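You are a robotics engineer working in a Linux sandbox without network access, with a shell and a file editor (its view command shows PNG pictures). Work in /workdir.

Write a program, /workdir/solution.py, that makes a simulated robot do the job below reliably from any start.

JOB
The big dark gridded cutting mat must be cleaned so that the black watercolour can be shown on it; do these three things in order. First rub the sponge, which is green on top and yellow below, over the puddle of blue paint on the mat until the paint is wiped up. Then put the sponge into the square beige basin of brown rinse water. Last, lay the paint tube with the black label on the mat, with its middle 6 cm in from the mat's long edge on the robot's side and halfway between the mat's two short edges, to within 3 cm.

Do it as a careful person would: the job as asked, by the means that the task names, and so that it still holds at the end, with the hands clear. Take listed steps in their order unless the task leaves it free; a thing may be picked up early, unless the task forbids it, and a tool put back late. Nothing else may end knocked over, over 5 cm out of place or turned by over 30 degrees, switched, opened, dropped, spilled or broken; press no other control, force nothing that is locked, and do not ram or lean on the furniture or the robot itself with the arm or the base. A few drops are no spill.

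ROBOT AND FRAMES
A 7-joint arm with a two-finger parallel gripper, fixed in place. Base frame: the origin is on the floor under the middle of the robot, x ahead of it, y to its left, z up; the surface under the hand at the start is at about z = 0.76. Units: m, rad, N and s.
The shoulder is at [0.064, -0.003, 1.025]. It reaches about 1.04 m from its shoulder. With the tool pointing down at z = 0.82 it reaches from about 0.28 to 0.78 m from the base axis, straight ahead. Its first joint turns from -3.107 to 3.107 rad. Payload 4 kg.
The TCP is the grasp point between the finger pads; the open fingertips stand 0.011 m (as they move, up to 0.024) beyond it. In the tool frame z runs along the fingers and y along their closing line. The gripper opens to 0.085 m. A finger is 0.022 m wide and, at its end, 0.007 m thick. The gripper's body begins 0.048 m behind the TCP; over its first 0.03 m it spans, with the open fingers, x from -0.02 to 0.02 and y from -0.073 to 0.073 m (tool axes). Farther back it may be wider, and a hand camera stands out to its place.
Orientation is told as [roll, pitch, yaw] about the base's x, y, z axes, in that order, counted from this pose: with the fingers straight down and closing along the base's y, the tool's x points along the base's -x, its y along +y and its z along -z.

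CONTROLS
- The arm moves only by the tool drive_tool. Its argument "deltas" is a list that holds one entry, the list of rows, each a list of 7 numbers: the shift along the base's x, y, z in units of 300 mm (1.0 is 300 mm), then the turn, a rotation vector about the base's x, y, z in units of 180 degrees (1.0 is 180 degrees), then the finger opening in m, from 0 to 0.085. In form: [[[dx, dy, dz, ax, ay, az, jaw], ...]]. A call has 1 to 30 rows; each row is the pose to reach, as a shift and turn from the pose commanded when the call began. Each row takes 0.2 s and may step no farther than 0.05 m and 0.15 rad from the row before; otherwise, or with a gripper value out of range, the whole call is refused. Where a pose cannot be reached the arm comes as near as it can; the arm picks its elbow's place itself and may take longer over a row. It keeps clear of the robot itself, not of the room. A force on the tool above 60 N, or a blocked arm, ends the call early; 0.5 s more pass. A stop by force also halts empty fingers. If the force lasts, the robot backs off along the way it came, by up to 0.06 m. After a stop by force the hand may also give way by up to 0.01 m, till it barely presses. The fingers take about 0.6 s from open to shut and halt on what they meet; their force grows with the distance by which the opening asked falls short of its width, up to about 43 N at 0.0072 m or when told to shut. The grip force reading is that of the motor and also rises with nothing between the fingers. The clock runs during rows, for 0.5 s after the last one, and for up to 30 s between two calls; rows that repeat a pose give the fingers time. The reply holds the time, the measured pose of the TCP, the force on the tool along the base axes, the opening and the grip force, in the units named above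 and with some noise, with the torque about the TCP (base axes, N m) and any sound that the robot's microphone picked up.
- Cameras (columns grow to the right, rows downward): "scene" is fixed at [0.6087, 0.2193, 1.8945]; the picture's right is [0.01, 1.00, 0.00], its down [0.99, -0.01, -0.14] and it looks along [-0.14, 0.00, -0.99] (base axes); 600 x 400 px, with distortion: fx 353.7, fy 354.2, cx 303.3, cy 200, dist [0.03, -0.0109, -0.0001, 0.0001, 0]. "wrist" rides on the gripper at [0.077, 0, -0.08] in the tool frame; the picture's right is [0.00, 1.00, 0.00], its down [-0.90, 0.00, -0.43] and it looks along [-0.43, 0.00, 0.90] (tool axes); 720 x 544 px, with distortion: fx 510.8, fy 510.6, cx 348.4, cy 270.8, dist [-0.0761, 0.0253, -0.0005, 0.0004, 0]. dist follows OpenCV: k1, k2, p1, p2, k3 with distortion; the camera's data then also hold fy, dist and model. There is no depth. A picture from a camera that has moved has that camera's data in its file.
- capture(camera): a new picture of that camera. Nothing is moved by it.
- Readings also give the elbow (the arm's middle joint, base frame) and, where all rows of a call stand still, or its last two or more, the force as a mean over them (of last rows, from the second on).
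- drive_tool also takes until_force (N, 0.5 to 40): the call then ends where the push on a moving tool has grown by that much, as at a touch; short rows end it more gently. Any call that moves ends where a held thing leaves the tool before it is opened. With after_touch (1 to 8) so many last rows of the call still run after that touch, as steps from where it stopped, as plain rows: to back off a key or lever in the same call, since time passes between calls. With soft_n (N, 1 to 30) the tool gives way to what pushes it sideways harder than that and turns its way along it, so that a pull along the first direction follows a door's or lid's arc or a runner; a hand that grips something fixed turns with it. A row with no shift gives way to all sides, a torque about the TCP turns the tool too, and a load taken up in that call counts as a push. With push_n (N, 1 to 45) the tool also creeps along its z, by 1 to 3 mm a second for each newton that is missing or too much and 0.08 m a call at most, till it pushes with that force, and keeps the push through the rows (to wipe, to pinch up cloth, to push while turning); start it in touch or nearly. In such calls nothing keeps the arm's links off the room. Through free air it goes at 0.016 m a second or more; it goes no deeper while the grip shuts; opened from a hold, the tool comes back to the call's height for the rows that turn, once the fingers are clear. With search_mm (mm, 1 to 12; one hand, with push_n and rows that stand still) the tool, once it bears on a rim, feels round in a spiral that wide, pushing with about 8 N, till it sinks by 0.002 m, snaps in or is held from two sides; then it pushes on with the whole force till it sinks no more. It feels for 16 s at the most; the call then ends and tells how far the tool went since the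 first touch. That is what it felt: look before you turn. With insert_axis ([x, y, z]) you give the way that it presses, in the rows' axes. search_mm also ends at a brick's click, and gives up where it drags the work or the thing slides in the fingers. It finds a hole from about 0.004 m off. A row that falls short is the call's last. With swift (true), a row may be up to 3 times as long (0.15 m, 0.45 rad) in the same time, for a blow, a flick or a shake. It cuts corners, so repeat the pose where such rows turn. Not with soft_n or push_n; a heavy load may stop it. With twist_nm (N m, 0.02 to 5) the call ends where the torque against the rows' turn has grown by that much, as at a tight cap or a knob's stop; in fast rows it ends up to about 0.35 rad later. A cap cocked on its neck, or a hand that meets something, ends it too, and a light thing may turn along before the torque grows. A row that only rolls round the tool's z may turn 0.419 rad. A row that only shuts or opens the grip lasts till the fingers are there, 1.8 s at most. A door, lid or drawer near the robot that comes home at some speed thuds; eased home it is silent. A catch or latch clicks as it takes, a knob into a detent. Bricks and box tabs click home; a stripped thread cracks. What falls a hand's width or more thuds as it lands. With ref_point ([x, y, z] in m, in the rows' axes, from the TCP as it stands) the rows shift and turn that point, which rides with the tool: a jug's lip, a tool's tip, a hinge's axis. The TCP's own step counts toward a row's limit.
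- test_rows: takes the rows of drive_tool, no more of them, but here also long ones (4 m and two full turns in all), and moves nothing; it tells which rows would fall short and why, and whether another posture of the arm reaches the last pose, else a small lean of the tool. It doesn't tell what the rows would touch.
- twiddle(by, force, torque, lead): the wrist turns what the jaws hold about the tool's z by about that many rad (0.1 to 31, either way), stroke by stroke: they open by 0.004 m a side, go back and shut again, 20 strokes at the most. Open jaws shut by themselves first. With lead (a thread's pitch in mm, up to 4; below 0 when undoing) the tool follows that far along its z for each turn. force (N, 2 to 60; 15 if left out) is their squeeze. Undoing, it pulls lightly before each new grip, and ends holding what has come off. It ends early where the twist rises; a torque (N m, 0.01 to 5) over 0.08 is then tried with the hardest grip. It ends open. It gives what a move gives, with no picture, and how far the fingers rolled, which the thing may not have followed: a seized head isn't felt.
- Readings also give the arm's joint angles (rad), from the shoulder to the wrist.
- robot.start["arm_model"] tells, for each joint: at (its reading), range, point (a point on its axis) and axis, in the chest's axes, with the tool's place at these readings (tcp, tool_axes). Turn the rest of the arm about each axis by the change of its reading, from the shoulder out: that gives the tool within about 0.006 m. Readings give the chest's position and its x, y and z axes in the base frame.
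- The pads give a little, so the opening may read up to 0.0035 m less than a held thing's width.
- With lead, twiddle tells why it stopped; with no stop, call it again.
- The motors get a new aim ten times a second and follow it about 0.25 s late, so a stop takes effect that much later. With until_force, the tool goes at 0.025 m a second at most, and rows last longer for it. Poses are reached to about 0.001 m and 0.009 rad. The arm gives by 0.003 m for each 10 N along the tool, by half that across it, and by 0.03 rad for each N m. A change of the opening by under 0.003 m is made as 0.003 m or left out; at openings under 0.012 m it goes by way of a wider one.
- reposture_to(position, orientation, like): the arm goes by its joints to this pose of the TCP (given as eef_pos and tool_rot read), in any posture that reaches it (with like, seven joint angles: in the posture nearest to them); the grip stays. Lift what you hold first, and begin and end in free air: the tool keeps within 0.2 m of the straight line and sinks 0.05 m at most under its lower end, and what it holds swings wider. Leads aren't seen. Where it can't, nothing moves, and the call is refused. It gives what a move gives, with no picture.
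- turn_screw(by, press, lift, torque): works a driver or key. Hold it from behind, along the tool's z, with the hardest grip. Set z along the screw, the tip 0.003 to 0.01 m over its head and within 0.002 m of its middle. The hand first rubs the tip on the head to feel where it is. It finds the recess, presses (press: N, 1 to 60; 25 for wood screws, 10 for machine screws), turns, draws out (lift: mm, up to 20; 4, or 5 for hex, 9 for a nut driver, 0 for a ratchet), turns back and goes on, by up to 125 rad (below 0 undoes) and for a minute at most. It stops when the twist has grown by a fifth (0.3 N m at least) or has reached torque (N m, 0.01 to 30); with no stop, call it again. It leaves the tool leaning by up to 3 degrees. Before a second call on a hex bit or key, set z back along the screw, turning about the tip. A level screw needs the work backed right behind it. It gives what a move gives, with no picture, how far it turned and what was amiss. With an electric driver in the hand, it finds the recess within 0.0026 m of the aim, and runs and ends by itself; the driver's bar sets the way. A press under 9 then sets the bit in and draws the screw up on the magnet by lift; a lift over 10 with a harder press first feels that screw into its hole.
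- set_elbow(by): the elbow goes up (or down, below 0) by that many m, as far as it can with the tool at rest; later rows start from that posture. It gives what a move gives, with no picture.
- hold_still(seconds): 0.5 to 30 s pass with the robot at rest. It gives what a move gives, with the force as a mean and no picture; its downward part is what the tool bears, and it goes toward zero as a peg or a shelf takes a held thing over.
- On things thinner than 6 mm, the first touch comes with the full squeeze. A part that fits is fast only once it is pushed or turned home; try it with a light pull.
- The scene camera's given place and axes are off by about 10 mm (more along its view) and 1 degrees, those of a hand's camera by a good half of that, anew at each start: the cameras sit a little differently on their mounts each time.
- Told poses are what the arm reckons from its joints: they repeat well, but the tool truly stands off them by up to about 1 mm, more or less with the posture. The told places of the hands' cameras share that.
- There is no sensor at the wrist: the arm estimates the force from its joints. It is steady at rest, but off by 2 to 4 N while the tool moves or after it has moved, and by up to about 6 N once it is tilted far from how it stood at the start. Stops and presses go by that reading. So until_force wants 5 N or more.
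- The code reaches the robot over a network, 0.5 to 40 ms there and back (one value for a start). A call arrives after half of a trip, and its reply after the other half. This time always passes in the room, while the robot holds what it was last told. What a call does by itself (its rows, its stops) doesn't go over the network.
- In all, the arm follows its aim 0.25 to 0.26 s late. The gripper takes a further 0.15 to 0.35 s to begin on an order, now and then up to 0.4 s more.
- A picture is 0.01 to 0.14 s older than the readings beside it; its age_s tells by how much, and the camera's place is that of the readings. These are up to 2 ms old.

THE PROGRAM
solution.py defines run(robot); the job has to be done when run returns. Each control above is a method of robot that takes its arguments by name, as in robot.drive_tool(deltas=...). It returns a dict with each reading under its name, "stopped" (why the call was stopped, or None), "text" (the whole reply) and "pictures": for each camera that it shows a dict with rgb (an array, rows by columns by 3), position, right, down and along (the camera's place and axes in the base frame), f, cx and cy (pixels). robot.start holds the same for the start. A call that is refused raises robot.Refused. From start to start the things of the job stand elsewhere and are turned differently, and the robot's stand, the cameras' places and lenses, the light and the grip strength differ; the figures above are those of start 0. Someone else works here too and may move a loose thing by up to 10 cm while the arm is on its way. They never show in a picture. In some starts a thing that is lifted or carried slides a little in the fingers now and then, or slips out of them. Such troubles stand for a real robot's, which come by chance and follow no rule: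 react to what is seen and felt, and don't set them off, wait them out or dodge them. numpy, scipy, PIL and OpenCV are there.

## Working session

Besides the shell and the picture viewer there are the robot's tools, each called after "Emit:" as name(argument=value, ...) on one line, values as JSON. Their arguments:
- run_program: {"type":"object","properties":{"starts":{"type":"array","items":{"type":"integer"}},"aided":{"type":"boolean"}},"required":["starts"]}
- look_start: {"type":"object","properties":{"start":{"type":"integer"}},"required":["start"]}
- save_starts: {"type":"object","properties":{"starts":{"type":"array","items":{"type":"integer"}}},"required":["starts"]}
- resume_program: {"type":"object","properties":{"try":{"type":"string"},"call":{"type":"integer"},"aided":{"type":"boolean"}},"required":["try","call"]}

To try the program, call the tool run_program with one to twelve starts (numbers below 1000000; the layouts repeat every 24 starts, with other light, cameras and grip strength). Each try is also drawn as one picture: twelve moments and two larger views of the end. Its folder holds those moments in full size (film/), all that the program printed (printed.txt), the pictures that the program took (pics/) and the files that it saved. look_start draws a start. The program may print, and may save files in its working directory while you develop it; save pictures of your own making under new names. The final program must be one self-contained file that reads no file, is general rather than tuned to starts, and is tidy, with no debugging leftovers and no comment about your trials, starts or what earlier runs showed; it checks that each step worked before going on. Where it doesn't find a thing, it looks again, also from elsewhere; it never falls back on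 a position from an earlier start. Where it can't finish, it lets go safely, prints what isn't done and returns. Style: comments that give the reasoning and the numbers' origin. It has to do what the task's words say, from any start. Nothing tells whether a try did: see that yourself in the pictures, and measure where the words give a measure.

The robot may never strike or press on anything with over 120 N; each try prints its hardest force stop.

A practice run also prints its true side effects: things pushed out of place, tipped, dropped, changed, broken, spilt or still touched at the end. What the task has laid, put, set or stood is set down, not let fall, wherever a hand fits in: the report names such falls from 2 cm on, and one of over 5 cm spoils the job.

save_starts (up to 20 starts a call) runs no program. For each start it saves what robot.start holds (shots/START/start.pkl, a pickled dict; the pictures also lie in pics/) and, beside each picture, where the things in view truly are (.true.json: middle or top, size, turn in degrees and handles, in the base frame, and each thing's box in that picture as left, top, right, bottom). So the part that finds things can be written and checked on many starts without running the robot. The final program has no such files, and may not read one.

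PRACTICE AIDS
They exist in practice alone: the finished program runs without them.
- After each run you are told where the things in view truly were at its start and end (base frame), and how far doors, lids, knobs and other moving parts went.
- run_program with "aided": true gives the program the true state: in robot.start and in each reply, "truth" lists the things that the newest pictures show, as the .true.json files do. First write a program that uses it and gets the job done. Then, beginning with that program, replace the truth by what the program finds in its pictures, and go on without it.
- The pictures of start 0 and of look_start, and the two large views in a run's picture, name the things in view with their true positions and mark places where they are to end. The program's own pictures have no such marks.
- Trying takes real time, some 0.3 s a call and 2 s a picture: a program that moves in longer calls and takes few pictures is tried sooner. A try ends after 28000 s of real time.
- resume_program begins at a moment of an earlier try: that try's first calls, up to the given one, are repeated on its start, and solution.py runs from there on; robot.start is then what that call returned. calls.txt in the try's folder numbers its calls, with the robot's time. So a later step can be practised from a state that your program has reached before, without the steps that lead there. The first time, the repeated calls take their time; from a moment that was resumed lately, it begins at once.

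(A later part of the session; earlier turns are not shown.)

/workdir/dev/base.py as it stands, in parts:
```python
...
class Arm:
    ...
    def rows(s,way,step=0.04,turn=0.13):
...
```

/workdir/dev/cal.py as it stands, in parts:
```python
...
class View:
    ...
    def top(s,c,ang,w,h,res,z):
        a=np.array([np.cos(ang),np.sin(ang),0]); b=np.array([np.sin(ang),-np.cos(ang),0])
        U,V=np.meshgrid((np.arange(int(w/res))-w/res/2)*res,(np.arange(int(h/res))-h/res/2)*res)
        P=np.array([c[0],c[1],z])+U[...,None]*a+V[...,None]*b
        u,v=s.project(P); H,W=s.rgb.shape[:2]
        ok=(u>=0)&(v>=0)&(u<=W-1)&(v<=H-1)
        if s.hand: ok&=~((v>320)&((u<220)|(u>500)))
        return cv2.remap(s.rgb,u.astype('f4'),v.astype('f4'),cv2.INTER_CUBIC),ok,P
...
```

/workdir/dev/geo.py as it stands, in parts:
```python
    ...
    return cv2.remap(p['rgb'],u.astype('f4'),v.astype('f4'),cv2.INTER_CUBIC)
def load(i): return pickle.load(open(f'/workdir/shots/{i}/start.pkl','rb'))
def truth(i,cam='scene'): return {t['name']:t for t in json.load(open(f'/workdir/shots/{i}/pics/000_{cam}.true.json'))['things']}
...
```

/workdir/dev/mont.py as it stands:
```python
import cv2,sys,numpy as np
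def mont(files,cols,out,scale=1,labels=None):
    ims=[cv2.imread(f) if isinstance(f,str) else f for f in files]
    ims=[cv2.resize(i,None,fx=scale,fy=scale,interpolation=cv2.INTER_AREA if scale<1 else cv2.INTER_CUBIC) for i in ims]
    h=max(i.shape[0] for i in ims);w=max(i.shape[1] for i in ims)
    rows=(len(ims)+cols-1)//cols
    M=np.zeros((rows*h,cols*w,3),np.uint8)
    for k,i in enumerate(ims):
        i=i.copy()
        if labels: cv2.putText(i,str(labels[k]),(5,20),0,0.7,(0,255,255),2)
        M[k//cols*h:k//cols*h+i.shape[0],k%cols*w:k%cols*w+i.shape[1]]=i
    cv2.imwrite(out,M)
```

```bash
cd /workdir/dev; cat > stats.py <<'E'
from cal import *; from geo import load,truth
import os
ids=sorted(int(x) for x in os.listdir('../shots'))
n=np.array([.7071,.7071,0]); l=np.array([-.7071,.7071,0])
for i in ids:
    d=load(i); t=truth(i); v=View(d['pictures']['scene'],hand=False); m=np.array(t['cutting mat']['top'])
    def col(c,w,z,q=50):
        o,ok,P=v.top(c,-np.pi/4,w,w,0.002,z); x=o[ok].astype(float)
        if len(x)==0: return '   -   '
        L=x.sum(1); x=x[np.argsort(L)]; k=int(len(x)*q/100); x=x[max(0,k-len(x)//10):k+len(x)//10+1].mean(0)
        return '%3d %.2f %.2f|'%(x.mean(),x[0]/x[1],x[2]/x[1])
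    print(i,'mat',col(m-0.08*n,0.1,.76),col(m-0.08*n+0.3*l,0.1,.76),col(m-0.08*n-0.2*l,0.1,.76),'cloth',col(m-0.33*n+0.36*l,0.1,.76,80),'sp',col(t['sponge']['centre'],0.02,.79) if 'sponge' in t else '','wat',col(t['brush basin']['centre'],0.06,.80), np.round(m[:2],2), t['sponge']['centre'][:2] if 'sponge' in t else '')
E
python3 stats.py
```

```text
0 mat  47 0.96 0.74|  54 0.96 0.77|  46 1.01 0.78| cloth 117 1.04 0.84| sp  35 0.50 0.60| wat  28 1.78 0.53| [0.6  0.53] [0.403, 0.352]
1 mat  47 1.00 0.70|  53 1.01 0.76|  45 1.03 0.75| cloth 120 1.07 0.84| sp  32 0.50 0.57| wat  27 1.87 0.48| [0.67 0.6 ] [0.561, 0.299]
2 mat  48 0.95 0.76|  55 0.95 0.81|  47 1.00 0.81| cloth 128 1.02 0.88| sp  35 0.47 0.62| wat  28 1.73 0.53| [0.67 0.6 ] [0.42, 0.275]
3 mat  51 0.94 0.74|  59 0.96 0.80|  49 0.97 0.79| cloth 127 1.03 0.86| sp  37 0.50 0.61| wat  31 1.77 0.51| [0.67 0.6 ] [0.544, 0.296]
4 mat  49 0.93 0.74|  54 0.93 0.78|  49 0.99 0.79| cloth 121 1.02 0.85| sp  37 0.49 0.61| wat  28 1.80 0.50| [0.6  0.53] [0.325, 0.322]
5 mat  55 0.96 0.75|  63 0.97 0.77|  55 1.01 0.78| cloth 136 1.04 0.84| sp  44 0.62 0.61| wat  31 1.74 0.53| [0.64 0.5 ] [0.464, 0.289]
6 mat  47 1.01 0.67|  56 1.02 0.73|  46 1.06 0.72| cloth 132 1.08 0.81| sp  31 0.50 0.54| wat  36 1.91 0.47| [0.67 0.53] [0.368, 0.22]
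7 mat  49 0.99 0.72|  55 1.00 0.77|  48 1.04 0.78| cloth 123 1.07 0.84| sp  38 0.52 0.60| wat  26 1.91 0.47| [0.6  0.53] [0.249, 0.303]
8 mat  49 0.94 0.73|  53 0.95 0.78|  48 0.97 0.77| cloth 122 1.02 0.85| sp  36 0.48 0.60| wat  25 1.79 0.48| [0.6  0.53] [0.435, 0.36]
9 mat  48 0.94 0.73|  53 0.95 0.78|  43 0.99 0.75| cloth 126 1.02 0.85| sp  69 1.01 0.83| wat  23 1.81 0.42| [0.64 0.64] [0.538, 0.313]
10 mat  51 0.94 0.73|  57 0.95 0.77|  49 1.00 0.77| cloth 131 1.03 0.84| sp  42 0.51 0.61| wat  32 1.75 0.52| [0.6  0.53] [0.245, 0.283]
11 mat  48 0.98 0.72|  55 0.99 0.75|  49 1.05 0.76| cloth 141 1.04 0.85| sp  37 0.51 0.58| wat  22 1.60 0.60| [0.56 0.57] [0.216, 0.317]
12 mat  46 0.95 0.72|  54 0.97 0.77|  45 0.98 0.76| cloth 123 1.03 0.84| sp  35 0.53 0.58| wat  25 1.81 0.47| [0.6 0.6] [0.425, 0.279]
13 mat  48 0.95 0.71|  54 0.96 0.75|  48 1.00 0.76| cloth 134 1.01 0.84| sp  38 0.49 0.57| wat  32 1.81 0.47| [0.6 0.6] [0.194, 0.395]
24 mat  47 0.94 0.73|  60 0.95 0.79|  52 0.98 0.79| cloth 130 1.02 0.85| sp  40 0.50 0.61| wat  35 1.72 0.54| [0.6  0.53] [0.403, 0.352]
25 mat  48 0.99 0.70|  51 1.00 0.75|  49 1.04 0.75| cloth 120 1.06 0.83| sp  35 0.51 0.57| wat  33 1.69 0.56| [0.67 0.6 ] [0.561, 0.299]
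26 mat  48 0.99 0.70|  57 0.98 0.76|  49 1.04 0.76| cloth 126 1.07 0.82| sp  38 0.50 0.57| wat  29 1.81 0.48| [0.67 0.6 ] [0.42, 0.275]
27 mat  49 0.99 0.72|  54 0.99 0.78|  48 1.02 0.77| cloth 122 1.06 0.85| sp  33 0.49 0.58| wat  30 1.87 0.50| [0.67 0.6 ] [0.544, 0.296]
28 mat  51 0.99 0.71|  59 1.00 0.77|  48 1.03 0.76| cloth 130 1.06 0.83| sp  37 0.50 0.58| wat  30 1.83 0.50| [0.6  0.53] [0.325, 0.323]
29 mat  55 1.00 0.69|  64 1.00 0.75|  53 1.04 0.75| cloth 149 1.06 0.84| sp  40 0.51 0.57| wat  33 1.74 0.56| [0.64 0.5 ] [0.465, 0.289]
30 mat  52 0.96 0.74|  60 0.97 0.80|  50 1.01 0.80| cloth 136 1.03 0.87| sp  39 0.50 0.61| wat  36 1.78 0.52| [0.67 0.53] [0.368, 0.22]
31 mat  50 0.99 0.71|  55 1.01 0.77|  49 1.03 0.77| cloth 126 1.06 0.85| sp  38 0.53 0.59| wat  29 1.89 0.50| [0.6  0.53] [0.249, 0.303]
32 mat  46 0.89 0.75|  52 0.90 0.81|  44 0.93 0.82| cloth 120 0.96 0.90| sp  35 0.44 0.62| wat  28 1.62 0.57| [0.6  0.53] [0.435, 0.36]
33 mat  49 0.98 0.70|  55 0.99 0.76|  48 1.03 0.75| cloth 128 1.06 0.83| sp  34 0.50 0.58| wat  30 1.83 0.49| [0.64 0.64] [0.538, 0.313]
34 mat  48 1.01 0.69|  58 1.02 0.74|  51 1.07 0.74| cloth 130 1.09 0.82| sp  29 0.49 0.54| wat  29 1.72 0.55| [0.6  0.53] [0.245, 0.283]
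35 mat  53 0.95 0.76|  60 0.96 0.82|  53 1.00 0.82| cloth 144 1.01 0.92| sp  41 0.49 0.63| wat  32 1.66 0.61| [0.56 0.57] [0.216, 0.317]
36 mat  51 0.93 0.71|  59 0.93 0.75|  47 0.99 0.76| cloth 130 1.01 0.82| sp  36 0.47 0.57| wat  27 1.78 0.46| [0.6 0.6] [0.425, 0.279]
37 mat  49 0.93 0.73|  53 0.94 0.77|  49 0.99 0.76| cloth 126 1.01 0.85| sp  41 0.57 0.64| wat  29 1.78 0.48| [0.6 0.6] [0.194, 0.395]
49 mat  50 0.96 0.72|  55 0.97 0.78|  48 0.98 0.77| cloth 128 1.04 0.85| sp  34 0.49 0.58| wat  27 1.79 0.49| [0.67 0.6 ] [0.561, 0.298]
54 mat  51 0.89 0.75|  54 0.90 0.81|  51 0.92 0.81| cloth 137 0.95 0.90| sp  39 0.46 0.63| wat  27 1.68 0.51| [0.67 0.53] [0.368, 0.22]
57 mat  54 0.97 0.70|  58 0.97 0.74|  47 1.01 0.73| cloth 131 1.04 0.82| sp  37 0.49 0.57| wat  30 1.82 0.45| [0.64 0.64] [0.538, 0.313]
58 mat  52 0.95 0.72|  56 0.95 0.76|  51 1.01 0.77| cloth 124 1.05 0.82| sp  39 0.51 0.59| wat  29 1.80 0.47| [0.6  0.53] [0.245, 0.283]
59 mat  48 0.92 0.75|  52 0.93 0.78|  45 1.00 0.77| cloth 116 1.01 0.85| sp  35 0.47 0.60| wat  27 1.74 0.52| [0.56 0.57] [0.216, 0.317]
61 mat  44 0.93 0.72|  52 0.93 0.78|  44 0.96 0.78| cloth 120 1.00 0.86| sp  36 0.47 0.60| wat  29 1.78 0.48| [0.6 0.6] [0.194, 0.395]
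```

```bash
mkdir -p /workdir/src; cd /workdir/src; cat > a_head.py <<'E'
"""Wipe the blue paint off the cutting mat, put the sponge in the basin, lay the black tube on the mat.

The scene camera is a few centimetres off at the table, so it only tells where to look. All that
is gripped or measured is seen by the hand camera, whose mount is first calibrated on the table's
print. Things can be moved or can slip, so each one is looked at again just before it is touched,
and each step is checked in a picture afterwards.
"""
from collections import namedtuple

import cv2
import numpy as np
from scipy.optimize import least_squares
from scipy.spatial.transform import Rotation

TABLE_Z = 0.76                  # given with the job
MAT_Z = TABLE_Z + 0.002
GOAL_INSET = 0.06               # given with the job

# Sizes of the things (m), measured in calibrated top views.
SPONGE = np.array([0.092, 0.062, 0.032])    # length, width, height
RIM_Z = TABLE_Z + 0.080
RIM_OUTER = 0.080               # half side of the basin
RIM_INNER = (0.069, 0.065)      # half sides of its opening: across and along the divider
DIVIDER_X = 0.0185              # from the basin's middle; the large compartment is on the other side
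DIVIDER_Z = TABLE_Z + 0.058
WATER_Z = TABLE_Z + 0.040
TUBE_Z = TABLE_Z + 0.008        # height of a lying tube's outline

# The arm, from its joint model: the wrist is 0.31 m behind the TCP and gets 0.244 to 0.735 m from
# the shoulder. Both ends are avoided, as the arm moves and feels poorly there.
SHOULDER = np.array([0.06, 0.0, 1.025])
HAND_LENGTH = 0.31
WRIST_RANGE = (0.27, 0.715)
OPEN = 0.085
UP = np.array([0.0, 0.0, 1.0])
TOOL_DOWN = np.diag([-1.0, 1.0, -1.0])
TRAVEL_Z = RIM_Z + 0.07         # TCP height at which the hand and what it holds clear the basin

Found = namedtuple("Found", "xy angle score")


class Trouble(Exception):
    """A step cannot be finished."""


def unit(angle):
    return np.array([np.cos(angle), np.sin(angle)])


def at(xy, z):
    return np.array([xy[0], xy[1], z], float)


def wrap(angle, period=2 * np.pi):
    return (angle + period / 2) % period - period / 2


def turn_by(rotvec):
    return Rotation.from_rotvec(rotvec).as_matrix()


def rotvec_of(matrix):
    return Rotation.from_matrix(matrix).as_rotvec()


E
cat > b_arm.py <<'E'
# ---------------------------------------------------------------------------------- the hand

def azimuth(p):
    return np.arctan2(p[1] - SHOULDER[1], p[0] - SHOULDER[0])


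def easy_yaw(p):
    """The yaw that has the last joint in mid range at p: the camera is then on the far side."""
    return azimuth(p) - np.pi


def yaw_along(angle, p):
    """Of the two yaws that put the fingers on either side of a line, the easier one."""
    return easy_yaw(p) + wrap(angle - easy_yaw(p), np.pi)


def tool_axes(yaw, lean, roll=0.0):
    """Lean tips the fingers to the camera's side and keeps their ends level; roll tips them sideways."""
    return Rotation.from_euler("xyz", [roll, lean, yaw]).as_matrix() @ TOOL_DOWN


def angles_of(axes):
    return Rotation.from_matrix(axes @ TOOL_DOWN).as_euler("xyz")


def wrist_distance(p, axes):
    return np.linalg.norm(p - HAND_LENGTH * axes[:, 2] - SHOULDER)


def within_reach(place, axes):
    """Tips the tool outward or inward, as little as needed to reach place(axes)."""
    for _ in range(60):
        p = place(axes)
        distance = wrist_distance(p, axes)
        if WRIST_RANGE[0] <= distance <= WRIST_RANGE[1]:
            break
        outward = at(unit(azimuth(p) - np.pi / 2), 0) * (1 if distance > WRIST_RANGE[1] else -1)
        axes = turn_by(outward * np.radians(1)) @ axes
    return place(axes), axes


def tip_depth(opening):
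    """How far the fingertips stand beyond the TCP: they swing on an arc, from 0.024 to 0.011 m."""
    return np.interp(opening, [0, 0.03, 0.05, 0.07, OPEN], [0.024, 0.023, 0.021, 0.016, 0.011])


def box_points(x, y, z, n=2):
    return np.stack(np.meshgrid(*(np.linspace(a, b, n) for a, b in (x, y, z))), -1).reshape(-1, 3)


def finger_boxes(opening):
    """Tip, finger and knuckle on each side, as ranges in tool axes (from the hand's side view)."""
    tip, inner = tip_depth(opening), opening / 2
    return [((-half, half), (side * inner, side * (inner + thick)), (tip - near, tip - far))
            for side in (-1, 1)
            for half, thick, near, far in ((0.011, 0.007, 0.0, 0.006), (0.011, 0.0125, 0.006, 0.04),
                                           (0.018, 0.030, 0.04, 0.06))]


def hand_points(opening):
    """Points all over the fingers, the gripper's body and the camera, in tool axes."""
    body = ((-0.02, 0.02), (-0.073, 0.073), (-0.048, -0.11))
    camera = ((0.04, 0.10), (-0.025, 0.025), (-0.065, -0.11))
    return np.vstack([box_points(*b, 5) for b in finger_boxes(opening)]
                     + [box_points(*b, 12) for b in (body, camera)])


class Arm:
    """Moves the tool through poses in the base frame, and keeps track of the commanded pose."""

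    def __init__(self, robot):
        self.robot = robot
        self.reading = robot.start
        self.opening = OPEN
        self.p, self.axes = self.measured()

    def measured(self):
        roll, lean, yaw = self.reading["tool_rot"]
        return np.array(self.reading["eef_pos"], float), tool_axes(yaw, lean, roll)

    def reposture(self, p, axes):
        """Goes to a pose with the elbow up and the rolling joints in mid range; False if refused."""
        angles = angles_of(axes)
        like = [azimuth(p), 0.4, 0.0, 1.5, 0.0, 1.0, wrap(angles[2] - easy_yaw(p))]
        try:
            self.reading = self.robot.reposture_to(position=p.tolist(), orientation=angles.tolist(),
                                                   like=[float(q) for q in like])
        except self.robot.Refused:
            return False
        self.p, self.axes = self.measured()
        return True

    def follow(self, poses, step=0.04, opening=None, pressing=False, **options):
        """Goes through (position, axes) poses in straight lines; False if it was stopped."""
        self.opening = self.opening if opening is None else opening
        rows, (p0, axes0) = [], (self.p, self.axes)
        for p1, axes1 in poses:
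            # The yaw is counted from the easy one, so a turn never runs over the last joint's end.
            a0, a1 = angles_of(axes0), angles_of(axes1)
            for a, p in ((a0, p0), (a1, p1)):
                a[2] = easy_yaw(p) + wrap(a[2] - easy_yaw(p))
            n = int(max(np.linalg.norm(p1 - p0) / step, np.abs(a1 - a0).sum() / 0.14)) + 1
            for share in np.arange(1, n + 1) / n:
                roll, lean, yaw = a0 + share * (a1 - a0)
                rows.append((p0 + share * (p1 - p0), tool_axes(yaw, lean, roll)))
            p0, axes0 = p1, axes1
        for first in range(0, len(rows), 30):
            part = rows[first:first + 30]
            deltas = [np.r_[(p - self.p) / 0.3, rotvec_of(axes @ self.axes.T) / np.pi, self.opening].tolist()
                      for p, axes in part]
            self.reading = self.robot.drive_tool(deltas=[deltas], **options)
            self.p, self.axes = part[-1]
            # A pressing tool lags by what the arm gives; else a lag means that the command was cut short.
            lag = np.linalg.norm(self.measured()[0] - self.p)
            if self.reading["stopped"] or lag > (0.012 if pressing else 0.003):
                self.p, self.axes = self.measured()
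            if self.reading["stopped"]:
                return False
        return True

    def move(self, p, axes=None, **options):
        return self.follow([(np.asarray(p, float), self.axes if axes is None else axes)], **options)

    def rise(self, z, step=0.03):
        if self.p[2] < z - 0.002:
            self.move(*within_reach(lambda _: at(self.p, z), self.axes), step=step)

    def travel(self, p, axes, height=TRAVEL_Z, step=0.04):
        """Goes up, over and down, and comes again if the way was cut short."""
        for _ in range(2):
            way = [within_reach(lambda _: at(q, height), a)
                   for q, a in ((self.p, self.axes), (p, axes)) if q[2] < height - 0.002]
            if self.follow(way + [(p, axes)], step=step) and np.linalg.norm(self.p - p) < 0.003:
                return

    def grip(self, opening):
        # The fingers begin up to 0.75 s late and take 0.6 s: three rows and the call's pause cover that.
        self.follow([(self.p, self.axes)] * 3, opening=opening, pressing=True)
        return self.reading["grip_width"]


E
cat > c_view.py <<'E'
# ---------------------------------------------------------------------------------- pictures

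class View:
    """A picture with its camera. `solids` are the corners of what the hand has in the way."""

    def __init__(self, picture, mount=np.zeros(6), solids=()):
        self.rgb = cv2.GaussianBlur(np.asarray(picture["rgb"], np.float32), (0, 0), 0.8) + 1.0
        self.focal = np.array([picture["f"], picture.get("fy", picture["f"])])
        self.middle = np.array([picture["cx"], picture["cy"]])
        self.dist = np.array(picture.get("dist", np.zeros(5)), float)
        self.told_place = np.array(picture["position"], float)
        told = np.array([picture[name] for name in ("right", "down", "along")], float).T
        self.told_axes = Rotation.from_matrix(told).as_matrix()
        self.solids = solids
        self.remount(mount)

    def remount(self, mount):
        """mount: the camera's true shift and turn from the told pose, in its own axes."""
        self.place = self.told_place + self.told_axes @ mount[:3]
        self.axes = self.told_axes @ turn_by(mount[3:6])

    def pixels(self, points):
        """Columns and rows of points; what is far outside the view stays outside the picture."""
        local = (points - self.place) @ self.axes
        x, y = (np.clip(local[..., i] / np.maximum(local[..., 2], 1e-3), -1.3, 1.3) for i in (0, 1))
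        k1, k2, p1, p2, k3 = self.dist
        r2 = x * x + y * y
        gain = 1 + r2 * (k1 + r2 * (k2 + r2 * k3))
        bent = np.stack([x * gain + 2 * p1 * x * y + p2 * (r2 + 2 * x * x),
                         y * gain + 2 * p2 * x * y + p1 * (r2 + 2 * y * y)], -1)
        return (bent * self.focal + self.middle).astype(np.float32)

    def hit(self, rays, z):
        """Where rays, given in the camera's axes, meet the level z."""
        rays = rays @ self.axes.T
        return (self.place + rays * ((z - self.place[2]) / rays[..., 2:]))[..., :2]

    def centre(self):
        return self.hit(UP, TABLE_Z)

    def clear(self):
        """1 where the picture shows the room, 0 where the hand or its load hides it."""
        hidden = np.zeros(self.rgb.shape[:2], np.uint8)
        for corners in self.solids:
            cv2.fillConvexPoly(hidden, cv2.convexHull(self.pixels(corners).astype(np.int32)), 1)
        return 1.0 - cv2.dilate(hidden, disc(12)).astype(np.float32)


class Top:
    """A view laid flat on the level z: columns run along `angle`, rows at right angles to its left."""

    def __init__(self, view, centre, half, step, z=TABLE_Z, angle=0.0):
        nx, ny = np.ceil(np.broadcast_to(half, 2) / step).astype(int)
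        self.x, self.y = np.meshgrid(np.arange(-nx, nx + 1) * step, np.arange(-ny, ny + 1) * step)
        self.xy = centre + self.x[..., None] * unit(angle) + self.y[..., None] * unit(angle + np.pi / 2)
        self.map = view.pixels(np.dstack([self.xy, np.full_like(self.x, z)]))
        self.seen = self.sample(view.clear()) > 0.99

    def sample(self, image):
        return cv2.remap(image.astype(np.float32), self.map, None, cv2.INTER_LINEAR)


def disc(radius):
    return cv2.getStructuringElement(cv2.MORPH_ELLIPSE, (2 * radius + 1, 2 * radius + 1))


def morph(image, operation, radius):
    return cv2.morphologyEx(image.astype(np.uint8 if image.dtype == bool else np.float32), operation, disc(radius))


def blobs(mask):
    """The mask's connected parts, the largest first."""
    _, labels, stats, _ = cv2.connectedComponentsWithStats(mask.astype(np.uint8))
    return [labels == k + 1 for k in np.argsort(-stats[1:, cv2.CC_STAT_AREA])[:12]]


def match_prints(first, second, reach):
    """Pairs of rays to the same marks on the table, which the views place up to `reach` mm apart."""
    middle = (first.centre() + second.centre()) / 2
    tops = [Top(view, middle, 0.28, 0.001) for view in (first, second)]
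    a, b = (top.sample(view.rgb.mean(2)) for top, view in zip(tops, (first, second)))
    half = 14
    wide = half + reach
    usable = cv2.erode((tops[0].seen & tops[1].seen).astype(np.uint8), np.ones((2 * half + 1,) * 2))
    usable[np.maximum(abs(tops[0].x), abs(tops[0].y)) > 0.278 - wide * 0.001] = 0
    corners = cv2.goodFeaturesToTrack(a, 100, 0.03, 12, mask=usable, blockSize=7)
    pairs = []
    for x, y in [] if corners is None else corners[:, 0].astype(int):
        score = cv2.matchTemplate(b[y - wide:y + wide + 1, x - wide:x + wide + 1],
                                  a[y - half:y + half + 1, x - half:x + half + 1], cv2.TM_CCOEFF_NORMED)
        j, i = np.unravel_index(score.argmax(), score.shape)
        if score[j, i] > 0.8 and 0 < i < 2 * reach and 0 < j < 2 * reach:
            shift = [k - reach + (low - high) / (2 * (low - 2 * peak + high) - 1e-9)
                     for k, (low, peak, high) in ((i, score[j, i - 1:i + 2]), (j, score[j - 1:j + 2, i]))]
            pairs.append([at(tops[0].xy[y, x], TABLE_Z), at(tops[0].xy[y, x] + np.array(shift) * 0.001, TABLE_Z)])
    pairs = np.reshape(pairs, (-1, 2, 3))
    return [(pairs[:, k] - view.place) @ view.axes for k, view in enumerate((first, second))]


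def calibrate(views):
    """The mount that makes the views agree on the table, and the number of marks that agree to 1.5 mm."""
    spread = np.array([0.006, 0.006, 0.012, 0.01, 0.01, 0.01])     # the mount's stated errors
    mount, gap = np.zeros(6), np.zeros(0)
    for view in views:
        view.remount(mount)
    for reach, tolerances in ((26, (0.02, 0.008, 0.003, 0.0015)), (5, (0.0015, 0.001))):
        pairs = [(a, b, *match_prints(a, b, reach)) for k, a in enumerate(views) for b in views[:k]
                 if np.linalg.norm(a.centre() - b.centre()) < 0.3]

        def gaps(trial):
            for view in views:
                view.remount(trial)
            return np.vstack([np.zeros((0, 2))] + [a.hit(ra, TABLE_Z) - b.hit(rb, TABLE_Z) for a, b, ra, rb in pairs])

        # Marks on raised or moved things disagree for good, and lose their weight step by step.
        for tolerance in tolerances:
            weight = 1 / (1 + (gaps(mount) ** 2).sum(1, keepdims=True) / tolerance ** 2)
            mount = least_squares(lambda m: np.r_[(gaps(m) * weight).ravel() / 0.002, m / spread],
                                  mount, x_scale=spread).x
        gap = np.linalg.norm(gaps(mount), axis=1)
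    return mount, int((gap < 0.0015).sum())


E
cat > d_find.py <<'E'
# ---------------------------------------------------------------------------------- finding things
# Colours are told by their ratios, which shadows leave alone and a camera's cast shifts by under
# a tenth. Red/green and blue/green are about: sponge's top 0.5, 0.6; its foam 1.15, 0.35;
# mat 1.0, 0.75; cloth 1.05, 0.85; water 1.8, 0.5; paint 0.8, over 2.

def ratios(rgb):
    return rgb[..., 0] / np.maximum(rgb[..., 1], 1), rgb[..., 2] / np.maximum(rgb[..., 1], 1)


def is_green(rgb):
    red, blue = ratios(rgb)
    return (red < 0.72) & (blue < 0.85)


def is_yellow(rgb):
    red, blue = ratios(rgb)
    return (red > 0.95) & (red < 1.4) & (blue < 0.5)


def is_water(rgb):
    red, blue = ratios(rgb)
    return (red > 1.45) & (blue < 0.8)


def is_paint(rgb):
    red, blue = ratios(rgb)
    return (blue > 1.25) & (blue > 1.3 * red)


def fit_line(points, tolerance):
    """The line through most of the points: its direction and those points."""
    best = np.zeros(len(points), bool)
    for a, b in points[np.random.default_rng(0).integers(len(points), size=(300, 2))]:
        if np.linalg.norm(b - a) > 0.03:
            on = abs((points - a) @ unit(np.arctan2(*(b - a)[::-1]) + np.pi / 2)) < tolerance
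            best = on if on.sum() > best.sum() else best
    points = points[best]
    return (np.linalg.svd(points - points.mean(0), full_matrices=False)[2][0] if len(points) > 1 else unit(0)), points


class Mat(namedtuple("Mat", "middle angle half")):
    """The mat's long edge on the robot's side: its middle, the way in from it, and half its length."""

    @classmethod
    def from_edge(cls, direction, points):
        angle = np.arctan2(direction[1], direction[0]) + np.pi / 2
        angle += np.pi if unit(angle) @ (points.mean(0) - SHOULDER[:2]) < 0 else 0
        offsets = (points - points.mean(0)) @ direction
        return cls(points.mean(0) + direction * (offsets.min() + offsets.max()) / 2, wrap(angle), np.ptp(offsets) / 2)

    def point(self, along, inward):
        return self.middle + along * unit(self.angle + np.pi / 2) + inward * unit(self.angle)

    def local(self, xy):
        return (xy - self.middle) @ unit(self.angle + np.pi / 2), (xy - self.middle) @ unit(self.angle)


def rough_mat(view):
    """The mat is the largest dark olive patch; its near edge borders on lighter cloth, robot's side."""
    top = Top(view, view.centre(), 0.9, 0.004)
    rgb = top.sample(cv2.medianBlur(view.rgb, 5))
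    red, blue = ratios(rgb)
    light = rgb.mean(2)
    cloth = np.percentile(light[top.seen], 85)
    dark = top.seen & (light > 0.2 * cloth) & (light < 0.7 * cloth) & (red > 0.7) & (red < 1.15) & (blue < 0.92)
    best = None
    for blob in blobs(morph(morph(dark, cv2.MORPH_OPEN, 2), cv2.MORPH_CLOSE, 2))[:4]:
        if blob.sum() * 0.004 ** 2 < 0.05:
            break
        outline = max(cv2.findContours(blob.astype(np.uint8), cv2.RETR_EXTERNAL, cv2.CHAIN_APPROX_NONE)[0], key=len)
        points = top.xy[outline[:, 0, 1], outline[:, 0, 0]]
        nearer = SHOULDER[:2] - points
        nearer *= 0.025 / np.linalg.norm(nearer, axis=1, keepdims=True)
        column, row = np.clip(outline[:, 0] + np.round(nearer / 0.004).astype(int), 0, len(light) - 1).T
        # The cloth is told from a pale floor or wall by its red print.
        printed = cv2.blur(top.sample(ratios(view.rgb)[0] > 1.35), (15, 15)) > 0.02
        border = ~blob[row, column] & printed[row, column] & (light[row, column] > 1.3 * np.median(light[blob]))
        if border.sum() > 40:
            line = fit_line(points[border], 0.008)
            best = line if best is None or len(line[1]) > len(best[1]) else best
    return Mat.from_edge(*best) if best and len(best[1]) > 40 else None


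E
cd ../dev; cat > lib.py <<'E'
import sys,glob,json,os,pickle
src=''.join(open(f).read() for f in sorted(glob.glob('/workdir/src/[a-y]_*.py')))
exec(src)
from mont import mont
from geo import load,truth
ids=sorted(int(x) for x in os.listdir('/workdir/shots'))
def loadpic(path):
    p=json.load(open(path.replace('.png','.json'))); p['rgb']=cv2.imread(path)[...,::-1].copy(); return p
def bgr(x,g=1.5): return np.clip(x[...,::-1]*g,0,255).astype('u1').copy()
E
python3 - <<'E'
from lib import *
for i in ids:
    d=load(i); t=truth(i); m=np.array(t['cutting mat']['top'][:2]); tm=Mat(m-0.19*unit(np.pi/4),np.pi/4,0.52)
    r=rough_mat(View(d['pictures']['scene']))
    print(i, None if r is None else (np.round(tm.local(r.middle),3).tolist(),round(np.degrees(r.angle),1),round(r.half,3)))
E
```

```text
0 ([0.009, -0.005], np.float64(44.4), np.float64(0.471))
1 ([-0.038, -0.018], np.float64(44.8), np.float64(0.448))
2 ([0.026, -0.006], np.float64(44.4), np.float64(0.405))
3 None
4 ([-0.003, 0.013], np.float64(43.9), np.float64(0.475))
5 ([0.014, -0.01], np.float64(44.2), np.float64(0.468))
6 ([0.052, -0.004], np.float64(45.2), np.float64(0.396))
7 ([-0.017, -0.006], np.float64(45.2), np.float64(0.464))
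8 ([-0.027, -0.005], np.float64(44.3), np.float64(0.467))
9 ([0.056, 0.038], np.float64(45.2), np.float64(0.378))
10 ([-0.018, 0.011], np.float64(43.9), np.float64(0.465))
11 ([-0.08, 0.012], np.float64(45.8), np.float64(0.505))
12 ([-0.059, -0.029], np.float64(44.3), np.float64(0.528))
13 ([-0.003, -0.01], np.float64(44.5), np.float64(0.462))
24 ([-0.27, -0.016], np.float64(44.3), np.float64(0.216))
25 ([-0.041, 0.002], np.float64(45.0), np.float64(0.445))
26 ([-0.141, 0.001], np.float64(44.9), np.float64(0.573))
27 ([-0.03, 0.0], np.float64(44.5), np.float64(0.461))
28 ([-0.016, -0.01], np.float64(44.7), np.float64(0.468))
29 ([-0.054, 0.002], np.float64(43.0), np.float64(0.443))
30 ([-0.035, -0.004], np.float64(44.5), np.float64(0.438))
31 ([-0.022, -0.011], np.float64(44.9), np.float64(0.472))
32 ([-0.019, -0.009], np.float64(45.4), np.float64(0.403))
33 ([-0.02, 0.007], np.float64(45.5), np.float64(0.467))
34 ([-0.019, 0.008], np.float64(45.0), np.float64(0.475))
35 ([-0.013, 0.001], np.float64(45.1), np.float64(0.393))
36 None
37 ([-0.01, 0.027], np.float64(44.0), np.float64(0.471))
49 ([0.064, -0.014], np.float64(44.9), np.float64(0.371))
54 None
57 ([0.063, 0.007], np.float64(45.1), np.float64(0.378))
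58 ([-0.012, 0.012], np.float64(44.5), np.float64(0.457))
59 ([-0.024, 0.023], np.float64(44.5), np.float64(0.454))
61 ([-0.035, -0.014], np.float64(43.9), np.float64(0.427))
```

```bash
cd /workdir/dev; python3 - <<'E'
from lib import *
ims=[]
for i in [3,24,36,54]:
    view=View(load(i)['pictures']['scene'])
    top = Top(view, view.centre(), 0.9, 0.004)
    rgb = top.sample(cv2.medianBlur(view.rgb, 5))
    red, blue = ratios(rgb)
    light = rgb.mean(2)
    cloth = np.percentile(light[top.seen], 85); print(cloth)
    dark = top.seen & (light > 0.2 * cloth) & (light < 0.7 * cloth) & (red > 0.7) & (red < 1.15) & (blue < 0.92)
    o=bgr(rgb); o[morph(morph(dark, cv2.MORPH_OPEN, 2), cv2.MORPH_CLOSE, 2)>0,0]=255
    ims.append(o)
mont(ims,4,'m1.png',0.9)
E
```

```text
104.95318
105.13455
119.178116
116.67262
```

View /workdir/dev/m1.png

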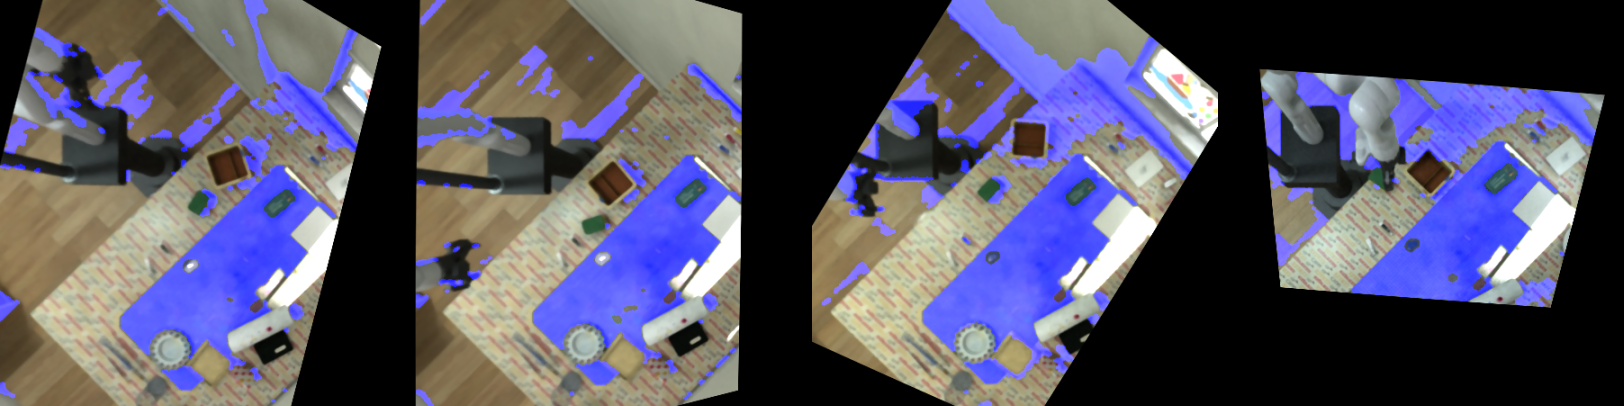

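```bash
cd /workdir/src; python3 - <<'E'
s=open('d_find.py').read()
s=s[:s.index('def rough_mat')]+'''def band_mean(image, first, last):
    """For each pixel, the mean of the pixels first..last columns to its right."""
    reach = max(abs(first), abs(last))
    kernel = np.zeros((1, 2 * reach + 1), np.float32)
    kernel[0, reach + first:reach + last + 1] = 1 / (last - first + 1)
    return cv2.filter2D(image.astype(np.float32), -1, kernel, borderType=cv2.BORDER_CONSTANT)


def rough_mat(view):
    """The longest line with printed cloth on the robot's side and darker plain olive beyond."""
    step = 0.005
    red = ratios(view.rgb)[0]
    printed = cv2.blur(abs(red - cv2.blur(red, (7, 7))), (7, 7)) > 0.025
    smooth = cv2.medianBlur(view.rgb, 5)
    red, blue = ratios(smooth)
    olive = (red > 0.7) & (red < 1.15) & (blue < 0.92) & ~printed
    layers = np.dstack([np.log(smooth.mean(2)), printed, olive])
    best, found = 0.25, None        # a quarter of a metre of edge at the least
    for angle in azimuth(view.centre()) + np.radians(np.arange(-90, 91, 1.5)):
        top = Top(view, view.centre(), 0.75, step, angle=angle)
        light, cloth, plain = np.moveaxis(top.sample(layers), 2, 0)
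        fall = band_mean(light, -4, -1) - band_mean(light, 1, 4)
        edge = np.clip(fall / 0.5, 0, 1) * band_mean(cloth, -8, -2) * band_mean(plain, 4, 14)
        edge *= (top.xy - SHOULDER[:2]) @ unit(angle) > 0
        column = edge.sum(0).argmax()
        if edge[:, column].sum() * step > best:
            best = edge[:, column].sum() * step
            points = top.xy[cv2.medianBlur(edge[:, column], 5).ravel() > 0.3, column]
            found = Mat.from_edge(unit(angle + np.pi / 2), points)
    return found


'''
open('d_find.py','w').write(s)
E
cd ../dev; python3 - <<'E'
from lib import *
import time
out=[]
for i in ids:
    d=load(i); t=truth(i); m=np.array(t['cutting mat']['top'][:2]); tm=Mat(m-0.19*unit(np.pi/4),np.pi/4,0.52)
    t0=time.time(); r=rough_mat(View(d['pictures']['scene']))
    out.append('%d: '%i+('None' if r is None else '%.3f %.3f %.1f %.2f'%(*tm.local(r.middle),np.degrees(r.angle),r.half)))
print(' | '.join(out),time.time()-t0)
E
```

```text
0: 0.015 -0.009 44.6 0.44 | 1: -0.025 -0.020 44.7 0.44 | 2: -0.005 -0.009 44.4 0.43 | 3: -0.027 -0.023 45.5 0.44 | 4: -0.000 0.008 44.4 0.44 | 5: 0.023 -0.013 45.0 0.44 | 6: 0.051 -0.006 45.3 0.36 | 7: -0.009 -0.007 44.8 0.43 | 8: -0.025 -0.006 44.0 0.44 | 9: 0.012 0.036 45.8 0.47 | 10: -0.009 0.007 44.7 0.43 | 11: -0.023 0.005 46.7 0.41 | 12: 0.005 -0.032 44.9 0.43 | 13: -0.004 -0.016 45.1 0.43 | 24: -0.015 -0.017 44.2 0.44 | 25: -0.025 -0.001 44.9 0.42 | 26: -0.018 -0.003 44.4 0.45 | 27: -0.027 -0.004 44.9 0.43 | 28: -0.009 -0.015 44.4 0.43 | 29: -0.045 0.000 43.8 0.42 | 30: -0.020 -0.004 45.1 0.42 | 31: -0.019 -0.012 44.9 0.44 | 32: -0.038 -0.011 45.3 0.41 | 33: -0.021 0.004 45.9 0.44 | 34: -0.015 0.002 44.7 0.44 | 35: -0.038 -0.000 45.0 0.40 | 36: 0.007 -0.011 44.2 0.44 | 37: -0.009 0.024 44.0 0.44 |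 49: -0.034 -0.019 45.1 0.44 | 54: -0.029 -0.006 44.1 0.43 | 57: -0.022 0.004 45.6 0.44 | 58: -0.758 0.202 -44.7 0.45 | 59: -0.019 0.021 44.0 0.42 | 61: -0.026 -0.016 44.7 0.41 3.017944812774658
```

```bash
cd /workdir/src; python3 - <<'E'
s=open('d_find.py').read()
s=s.replace("(blue < 0.92) & ~printed","(blue < 0.87) & ~printed")
s=s.replace("""        edge *= (top.xy - SHOULDER[:2]) @ unit(angle) > 0
""","""        away = top.xy - SHOULDER[:2]
        edge *= (away @ unit(angle) > 0) & (np.linalg.norm(away, axis=2) < 0.9)     # ahead, and in reach
""").replace("np.arange(-90, 91, 1.5)","np.arange(-90, 91, 2)")
open('d_find.py','w').write(s)
E
cat > e_shapes.py <<'E'
def fit_shape(view, layers, rate, z, size, period, near, radius):
    """The best place and turn, within `radius` of `near`, of a shape up to `size` from its middle.

    rate(x, y, mean) scores all places at once. x and y are coordinates in the shape, and
    mean(layer, region) is a layer's mean over the visible part of a region: NaN if too little shows.
    """
    best = Found(np.array(near, float), 0.0, -np.inf)
    coarse = max(size / 26, 0.0015)
    for step, radius, angles in ((coarse, radius, np.arange(0, period, np.radians(7.5))),
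                                 (0.0007, 2 * coarse, np.radians(np.arange(-6, 6.1, 1.5)))):
        top = Top(view, best.xy, radius + size, step, z)
        seen = top.seen.astype(np.float32)
        flat = [top.sample(layer) * seen for layer in layers]
        span = np.arange(-int(size / step), int(size / step) + 1) * step
        gx, gy = np.meshgrid(span, span)

        def mean(layer, region, least=0.6):
            kernel = (region / region.sum()).astype(np.float32)
            share = cv2.filter2D(seen, -1, kernel, borderType=cv2.BORDER_CONSTANT)
            total = cv2.filter2D(flat[layer], -1, kernel, borderType=cv2.BORDER_CONSTANT)
            return total / np.where(share > least, share, np.nan)

        angles, best = best.angle + angles, best._replace(score=-np.inf)
        for angle in angles:
            c, s = unit(angle)
            score = rate(gx * c + gy * s, gy * c - gx * s, mean)
            score[np.isnan(score) | (np.hypot(top.x, top.y) > radius)] = -np.inf
            k = np.unravel_index(score.argmax(), score.shape)
            if score[k] > best.score:
                best = Found(top.xy[k], angle, float(score[k]))
        if best.score == -np.inf:
            break
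    return best


def rectangle(x, y, half_x, half_y, grow=0.0):
    return (abs(x) <= half_x + grow) & (abs(y) <= half_y + grow)


def frame(x, y, half_x, half_y, inner, outer):
    return rectangle(x, y, half_x, half_y, outer) & ~rectangle(x, y, half_x, half_y, inner)


def find_sponge(view, near, radius):
    """A green rectangle of the sponge's size with no green round it; the angle is its long side's."""
    half = SPONGE[:2] / 2

    def rate(x, y, mean):
        return mean(0, rectangle(x, y, *half), 0.7) - mean(0, frame(x, y, *half, 0, 0.008), 0.5)

    found = fit_shape(view, [is_green(view.rgb)], rate, TABLE_Z + SPONGE[2], 0.068, np.pi, near, radius)
    return found if found.score > 0.7 else None


def find_basin(view, near, radius):
    """A light rim round a dark inside with brown water in it; the angle points at the small compartment."""
    light = np.log(np.minimum(view.rgb.mean(2), 160))       # capped, as the water may glare
    water = is_water(view.rgb)

    def rate(x, y, mean):
        step = mean(0, frame(x, y, *RIM_INNER, 0, 0.007), 0.3) - mean(0, frame(x, y, *RIM_INNER, -0.006, 0), 0.3)
        return step * np.clip(mean(1, rectangle(x, y, *RIM_INNER), 0.15) / 0.25, 0, 1)

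    found = fit_shape(view, [light, water], rate, RIM_Z, 0.105, np.pi, near, radius)
    if found.score < 0.4:
        return None
    # The divider's top is a thin light line in the water, on one of the four sides of the middle.
    lines = []
    for angle in found.angle + np.arange(4) * np.pi / 2:
        top = Top(view, found.xy + DIVIDER_X * unit(angle), (0.012, 0.055), 0.0007, DIVIDER_Z, angle)
        green = top.sample(np.log(view.rgb[..., 1]))
        ridge = np.minimum(green - band_mean(green, -8, -5), green - band_mean(green, 5, 8))
        ridge = np.clip(ridge, 0, 0.7)[top.seen.all(1)][:, 10:-10]
        lines.append((ridge.mean(0).max() if len(ridge) > 15 else 0.0, angle))
    (second, _), (first, angle) = sorted(lines)[-2:]
    return found._replace(angle=wrap(angle) if first > 0.15 and first > 2 * second else None)


def find_tube(view, near, radius):
    """A black label between a white crimp and a white cap; the angle points at the cap."""
    dark = np.log(morph(view.rgb.max(2), cv2.MORPH_OPEN, 2))        # opened to rub out the lettering
    white = np.log(view.rgb.min(2))

    def rate(x, y, mean):
        label = np.maximum(mean(0, rectangle(x + 0.0125, y, 0.0115, 0.005)), mean(0, rectangle(x - 0.0115, y, 0.0125, 0.004)))
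        ends = np.minimum(mean(1, rectangle(x + 0.0315, y, 0.004, 0.007)), mean(1, rectangle(x - 0.0365, y, 0.004, 0.004)))
        sides = np.minimum(*(mean(0, rectangle(x, y - side, 0.022, 0.002)) for side in (-0.011, 0.011)))
        return ends - label + np.minimum(sides - label - 0.5, 0) + 0.3 * np.minimum(sides - label, 1.5)

    found = fit_shape(view, [dark, white], rate, TUBE_Z, 0.043, 2 * np.pi, near, radius)
    return found if found.score > 1.1 else None


def find_paint(view, near, radius):
    """The places, a square millimetre each, where there is paint."""
    top = Top(view, near, radius, 0.001, MAT_Z)
    return top, (top.sample(is_paint(view.rgb)) > 0.5) & top.seen


def edge_points(view, start, angle, depth, width):
    """Where lighter cloth ends and the dark mat begins, on lines along `angle` round `start`."""
    top = Top(view, start, (depth + 0.03, width), 0.001, MAT_Z, angle)
    # The median takes out the mat's grid and the closing the cloth's print.
    light = np.log(morph(cv2.medianBlur(top.sample(view.rgb.mean(2)), 5), cv2.MORPH_CLOSE, 5))
    fall = np.minimum(band_mean(light, -4, -1) - band_mean(light, 1, 4), band_mean(light, -20, -1) - band_mean(light, 1, 20))
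    fall[band_mean(top.seen, -21, 21) < 0.999] = 0
    rows = np.arange(0, len(fall), 3)
    columns = fall[rows].argmax(1)
    return top.xy[rows, columns][fall[rows, columns] > 0.4]


E
cat > f_job.py <<'E'
# ---------------------------------------------------------------------------------- the job

class Job:
    def __init__(self, robot):
        self.robot = robot
        self.arm = Arm(robot)
        camera = View(robot.start["pictures"]["wrist"])
        self.camera_at = (camera.place - self.arm.p) @ self.arm.axes
        self.camera_along = camera.axes[:, 2] @ self.arm.axes
        self.mount = np.zeros(6)
        self.load = None            # corners of the held thing, in tool axes
        self.mat = None

    def look(self):
        p, axes = self.arm.measured()
        solids = [box_points(*box) for box in finger_boxes(self.arm.reading["grip_width"])]
        solids += [] if self.load is None else [self.load]
        picture = self.robot.capture(camera="wrist")["pictures"]["wrist"]
        return View(picture, self.mount, [p + corners @ axes.T for corners in solids])

    def overview(self):
        return View(self.robot.capture(camera="scene")["pictures"]["scene"])

    def viewpoint(self, xy, distance, turn=0.0, lean=np.radians(20)):
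        """The pose from which the hand camera has the point in the middle of its picture."""
        return within_reach(lambda axes: at(xy, TABLE_Z) - axes @ (self.camera_at + self.camera_along * distance),
                            tool_axes(easy_yaw(xy) + turn, lean))

    def look_at(self, xy, distance, turn=0.0, lean=np.radians(20)):
        self.arm.travel(*self.viewpoint(xy, distance, turn, lean))
        return self.look()

E
cat > ../dev/build.sh <<'E'
cd /workdir; cat src/[a-y]_*.py $1 > solution.py; python3 -m py_compile solution.py && rm -rf __pycache__
E
cat > ../dev/survey.py <<'E'
def run(robot):
    job=Job(robot); mat=rough_mat(View(robot.start['pictures']['scene']))
    print(job.arm.reposture(*job.viewpoint(mat.point(0,-0.06),0.48)), job.arm.reading['clock'])
    for al,inw,d,turn,lean in [(0,-0.06,0.48,0,20),(-0.22,-0.08,0.46,0.0,20),(-0.5,0.08,0.42,0,20),(0.05,-0.09,0.36,-1.2,12),(0.05,-0.09,0.26,0,25),(0.15,-0.07,0.40,1.2,12),(0.5,0.08,0.42,0,20)]:
        p,ax=job.viewpoint(mat.point(al,inw),d,turn,np.radians(lean))
        job.look_at(mat.point(al,inw),d,turn,np.radians(lean))
        print(np.round(job.arm.measured()[0]-p,4),np.round(np.degrees(angles_of(ax))),job.arm.reading['joint angles'],job.arm.reading['clock'],'out of reach' in job.arm.reading['text'])
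E
sh ../dev/build.sh dev/survey.py
```

```text
(no output)
```

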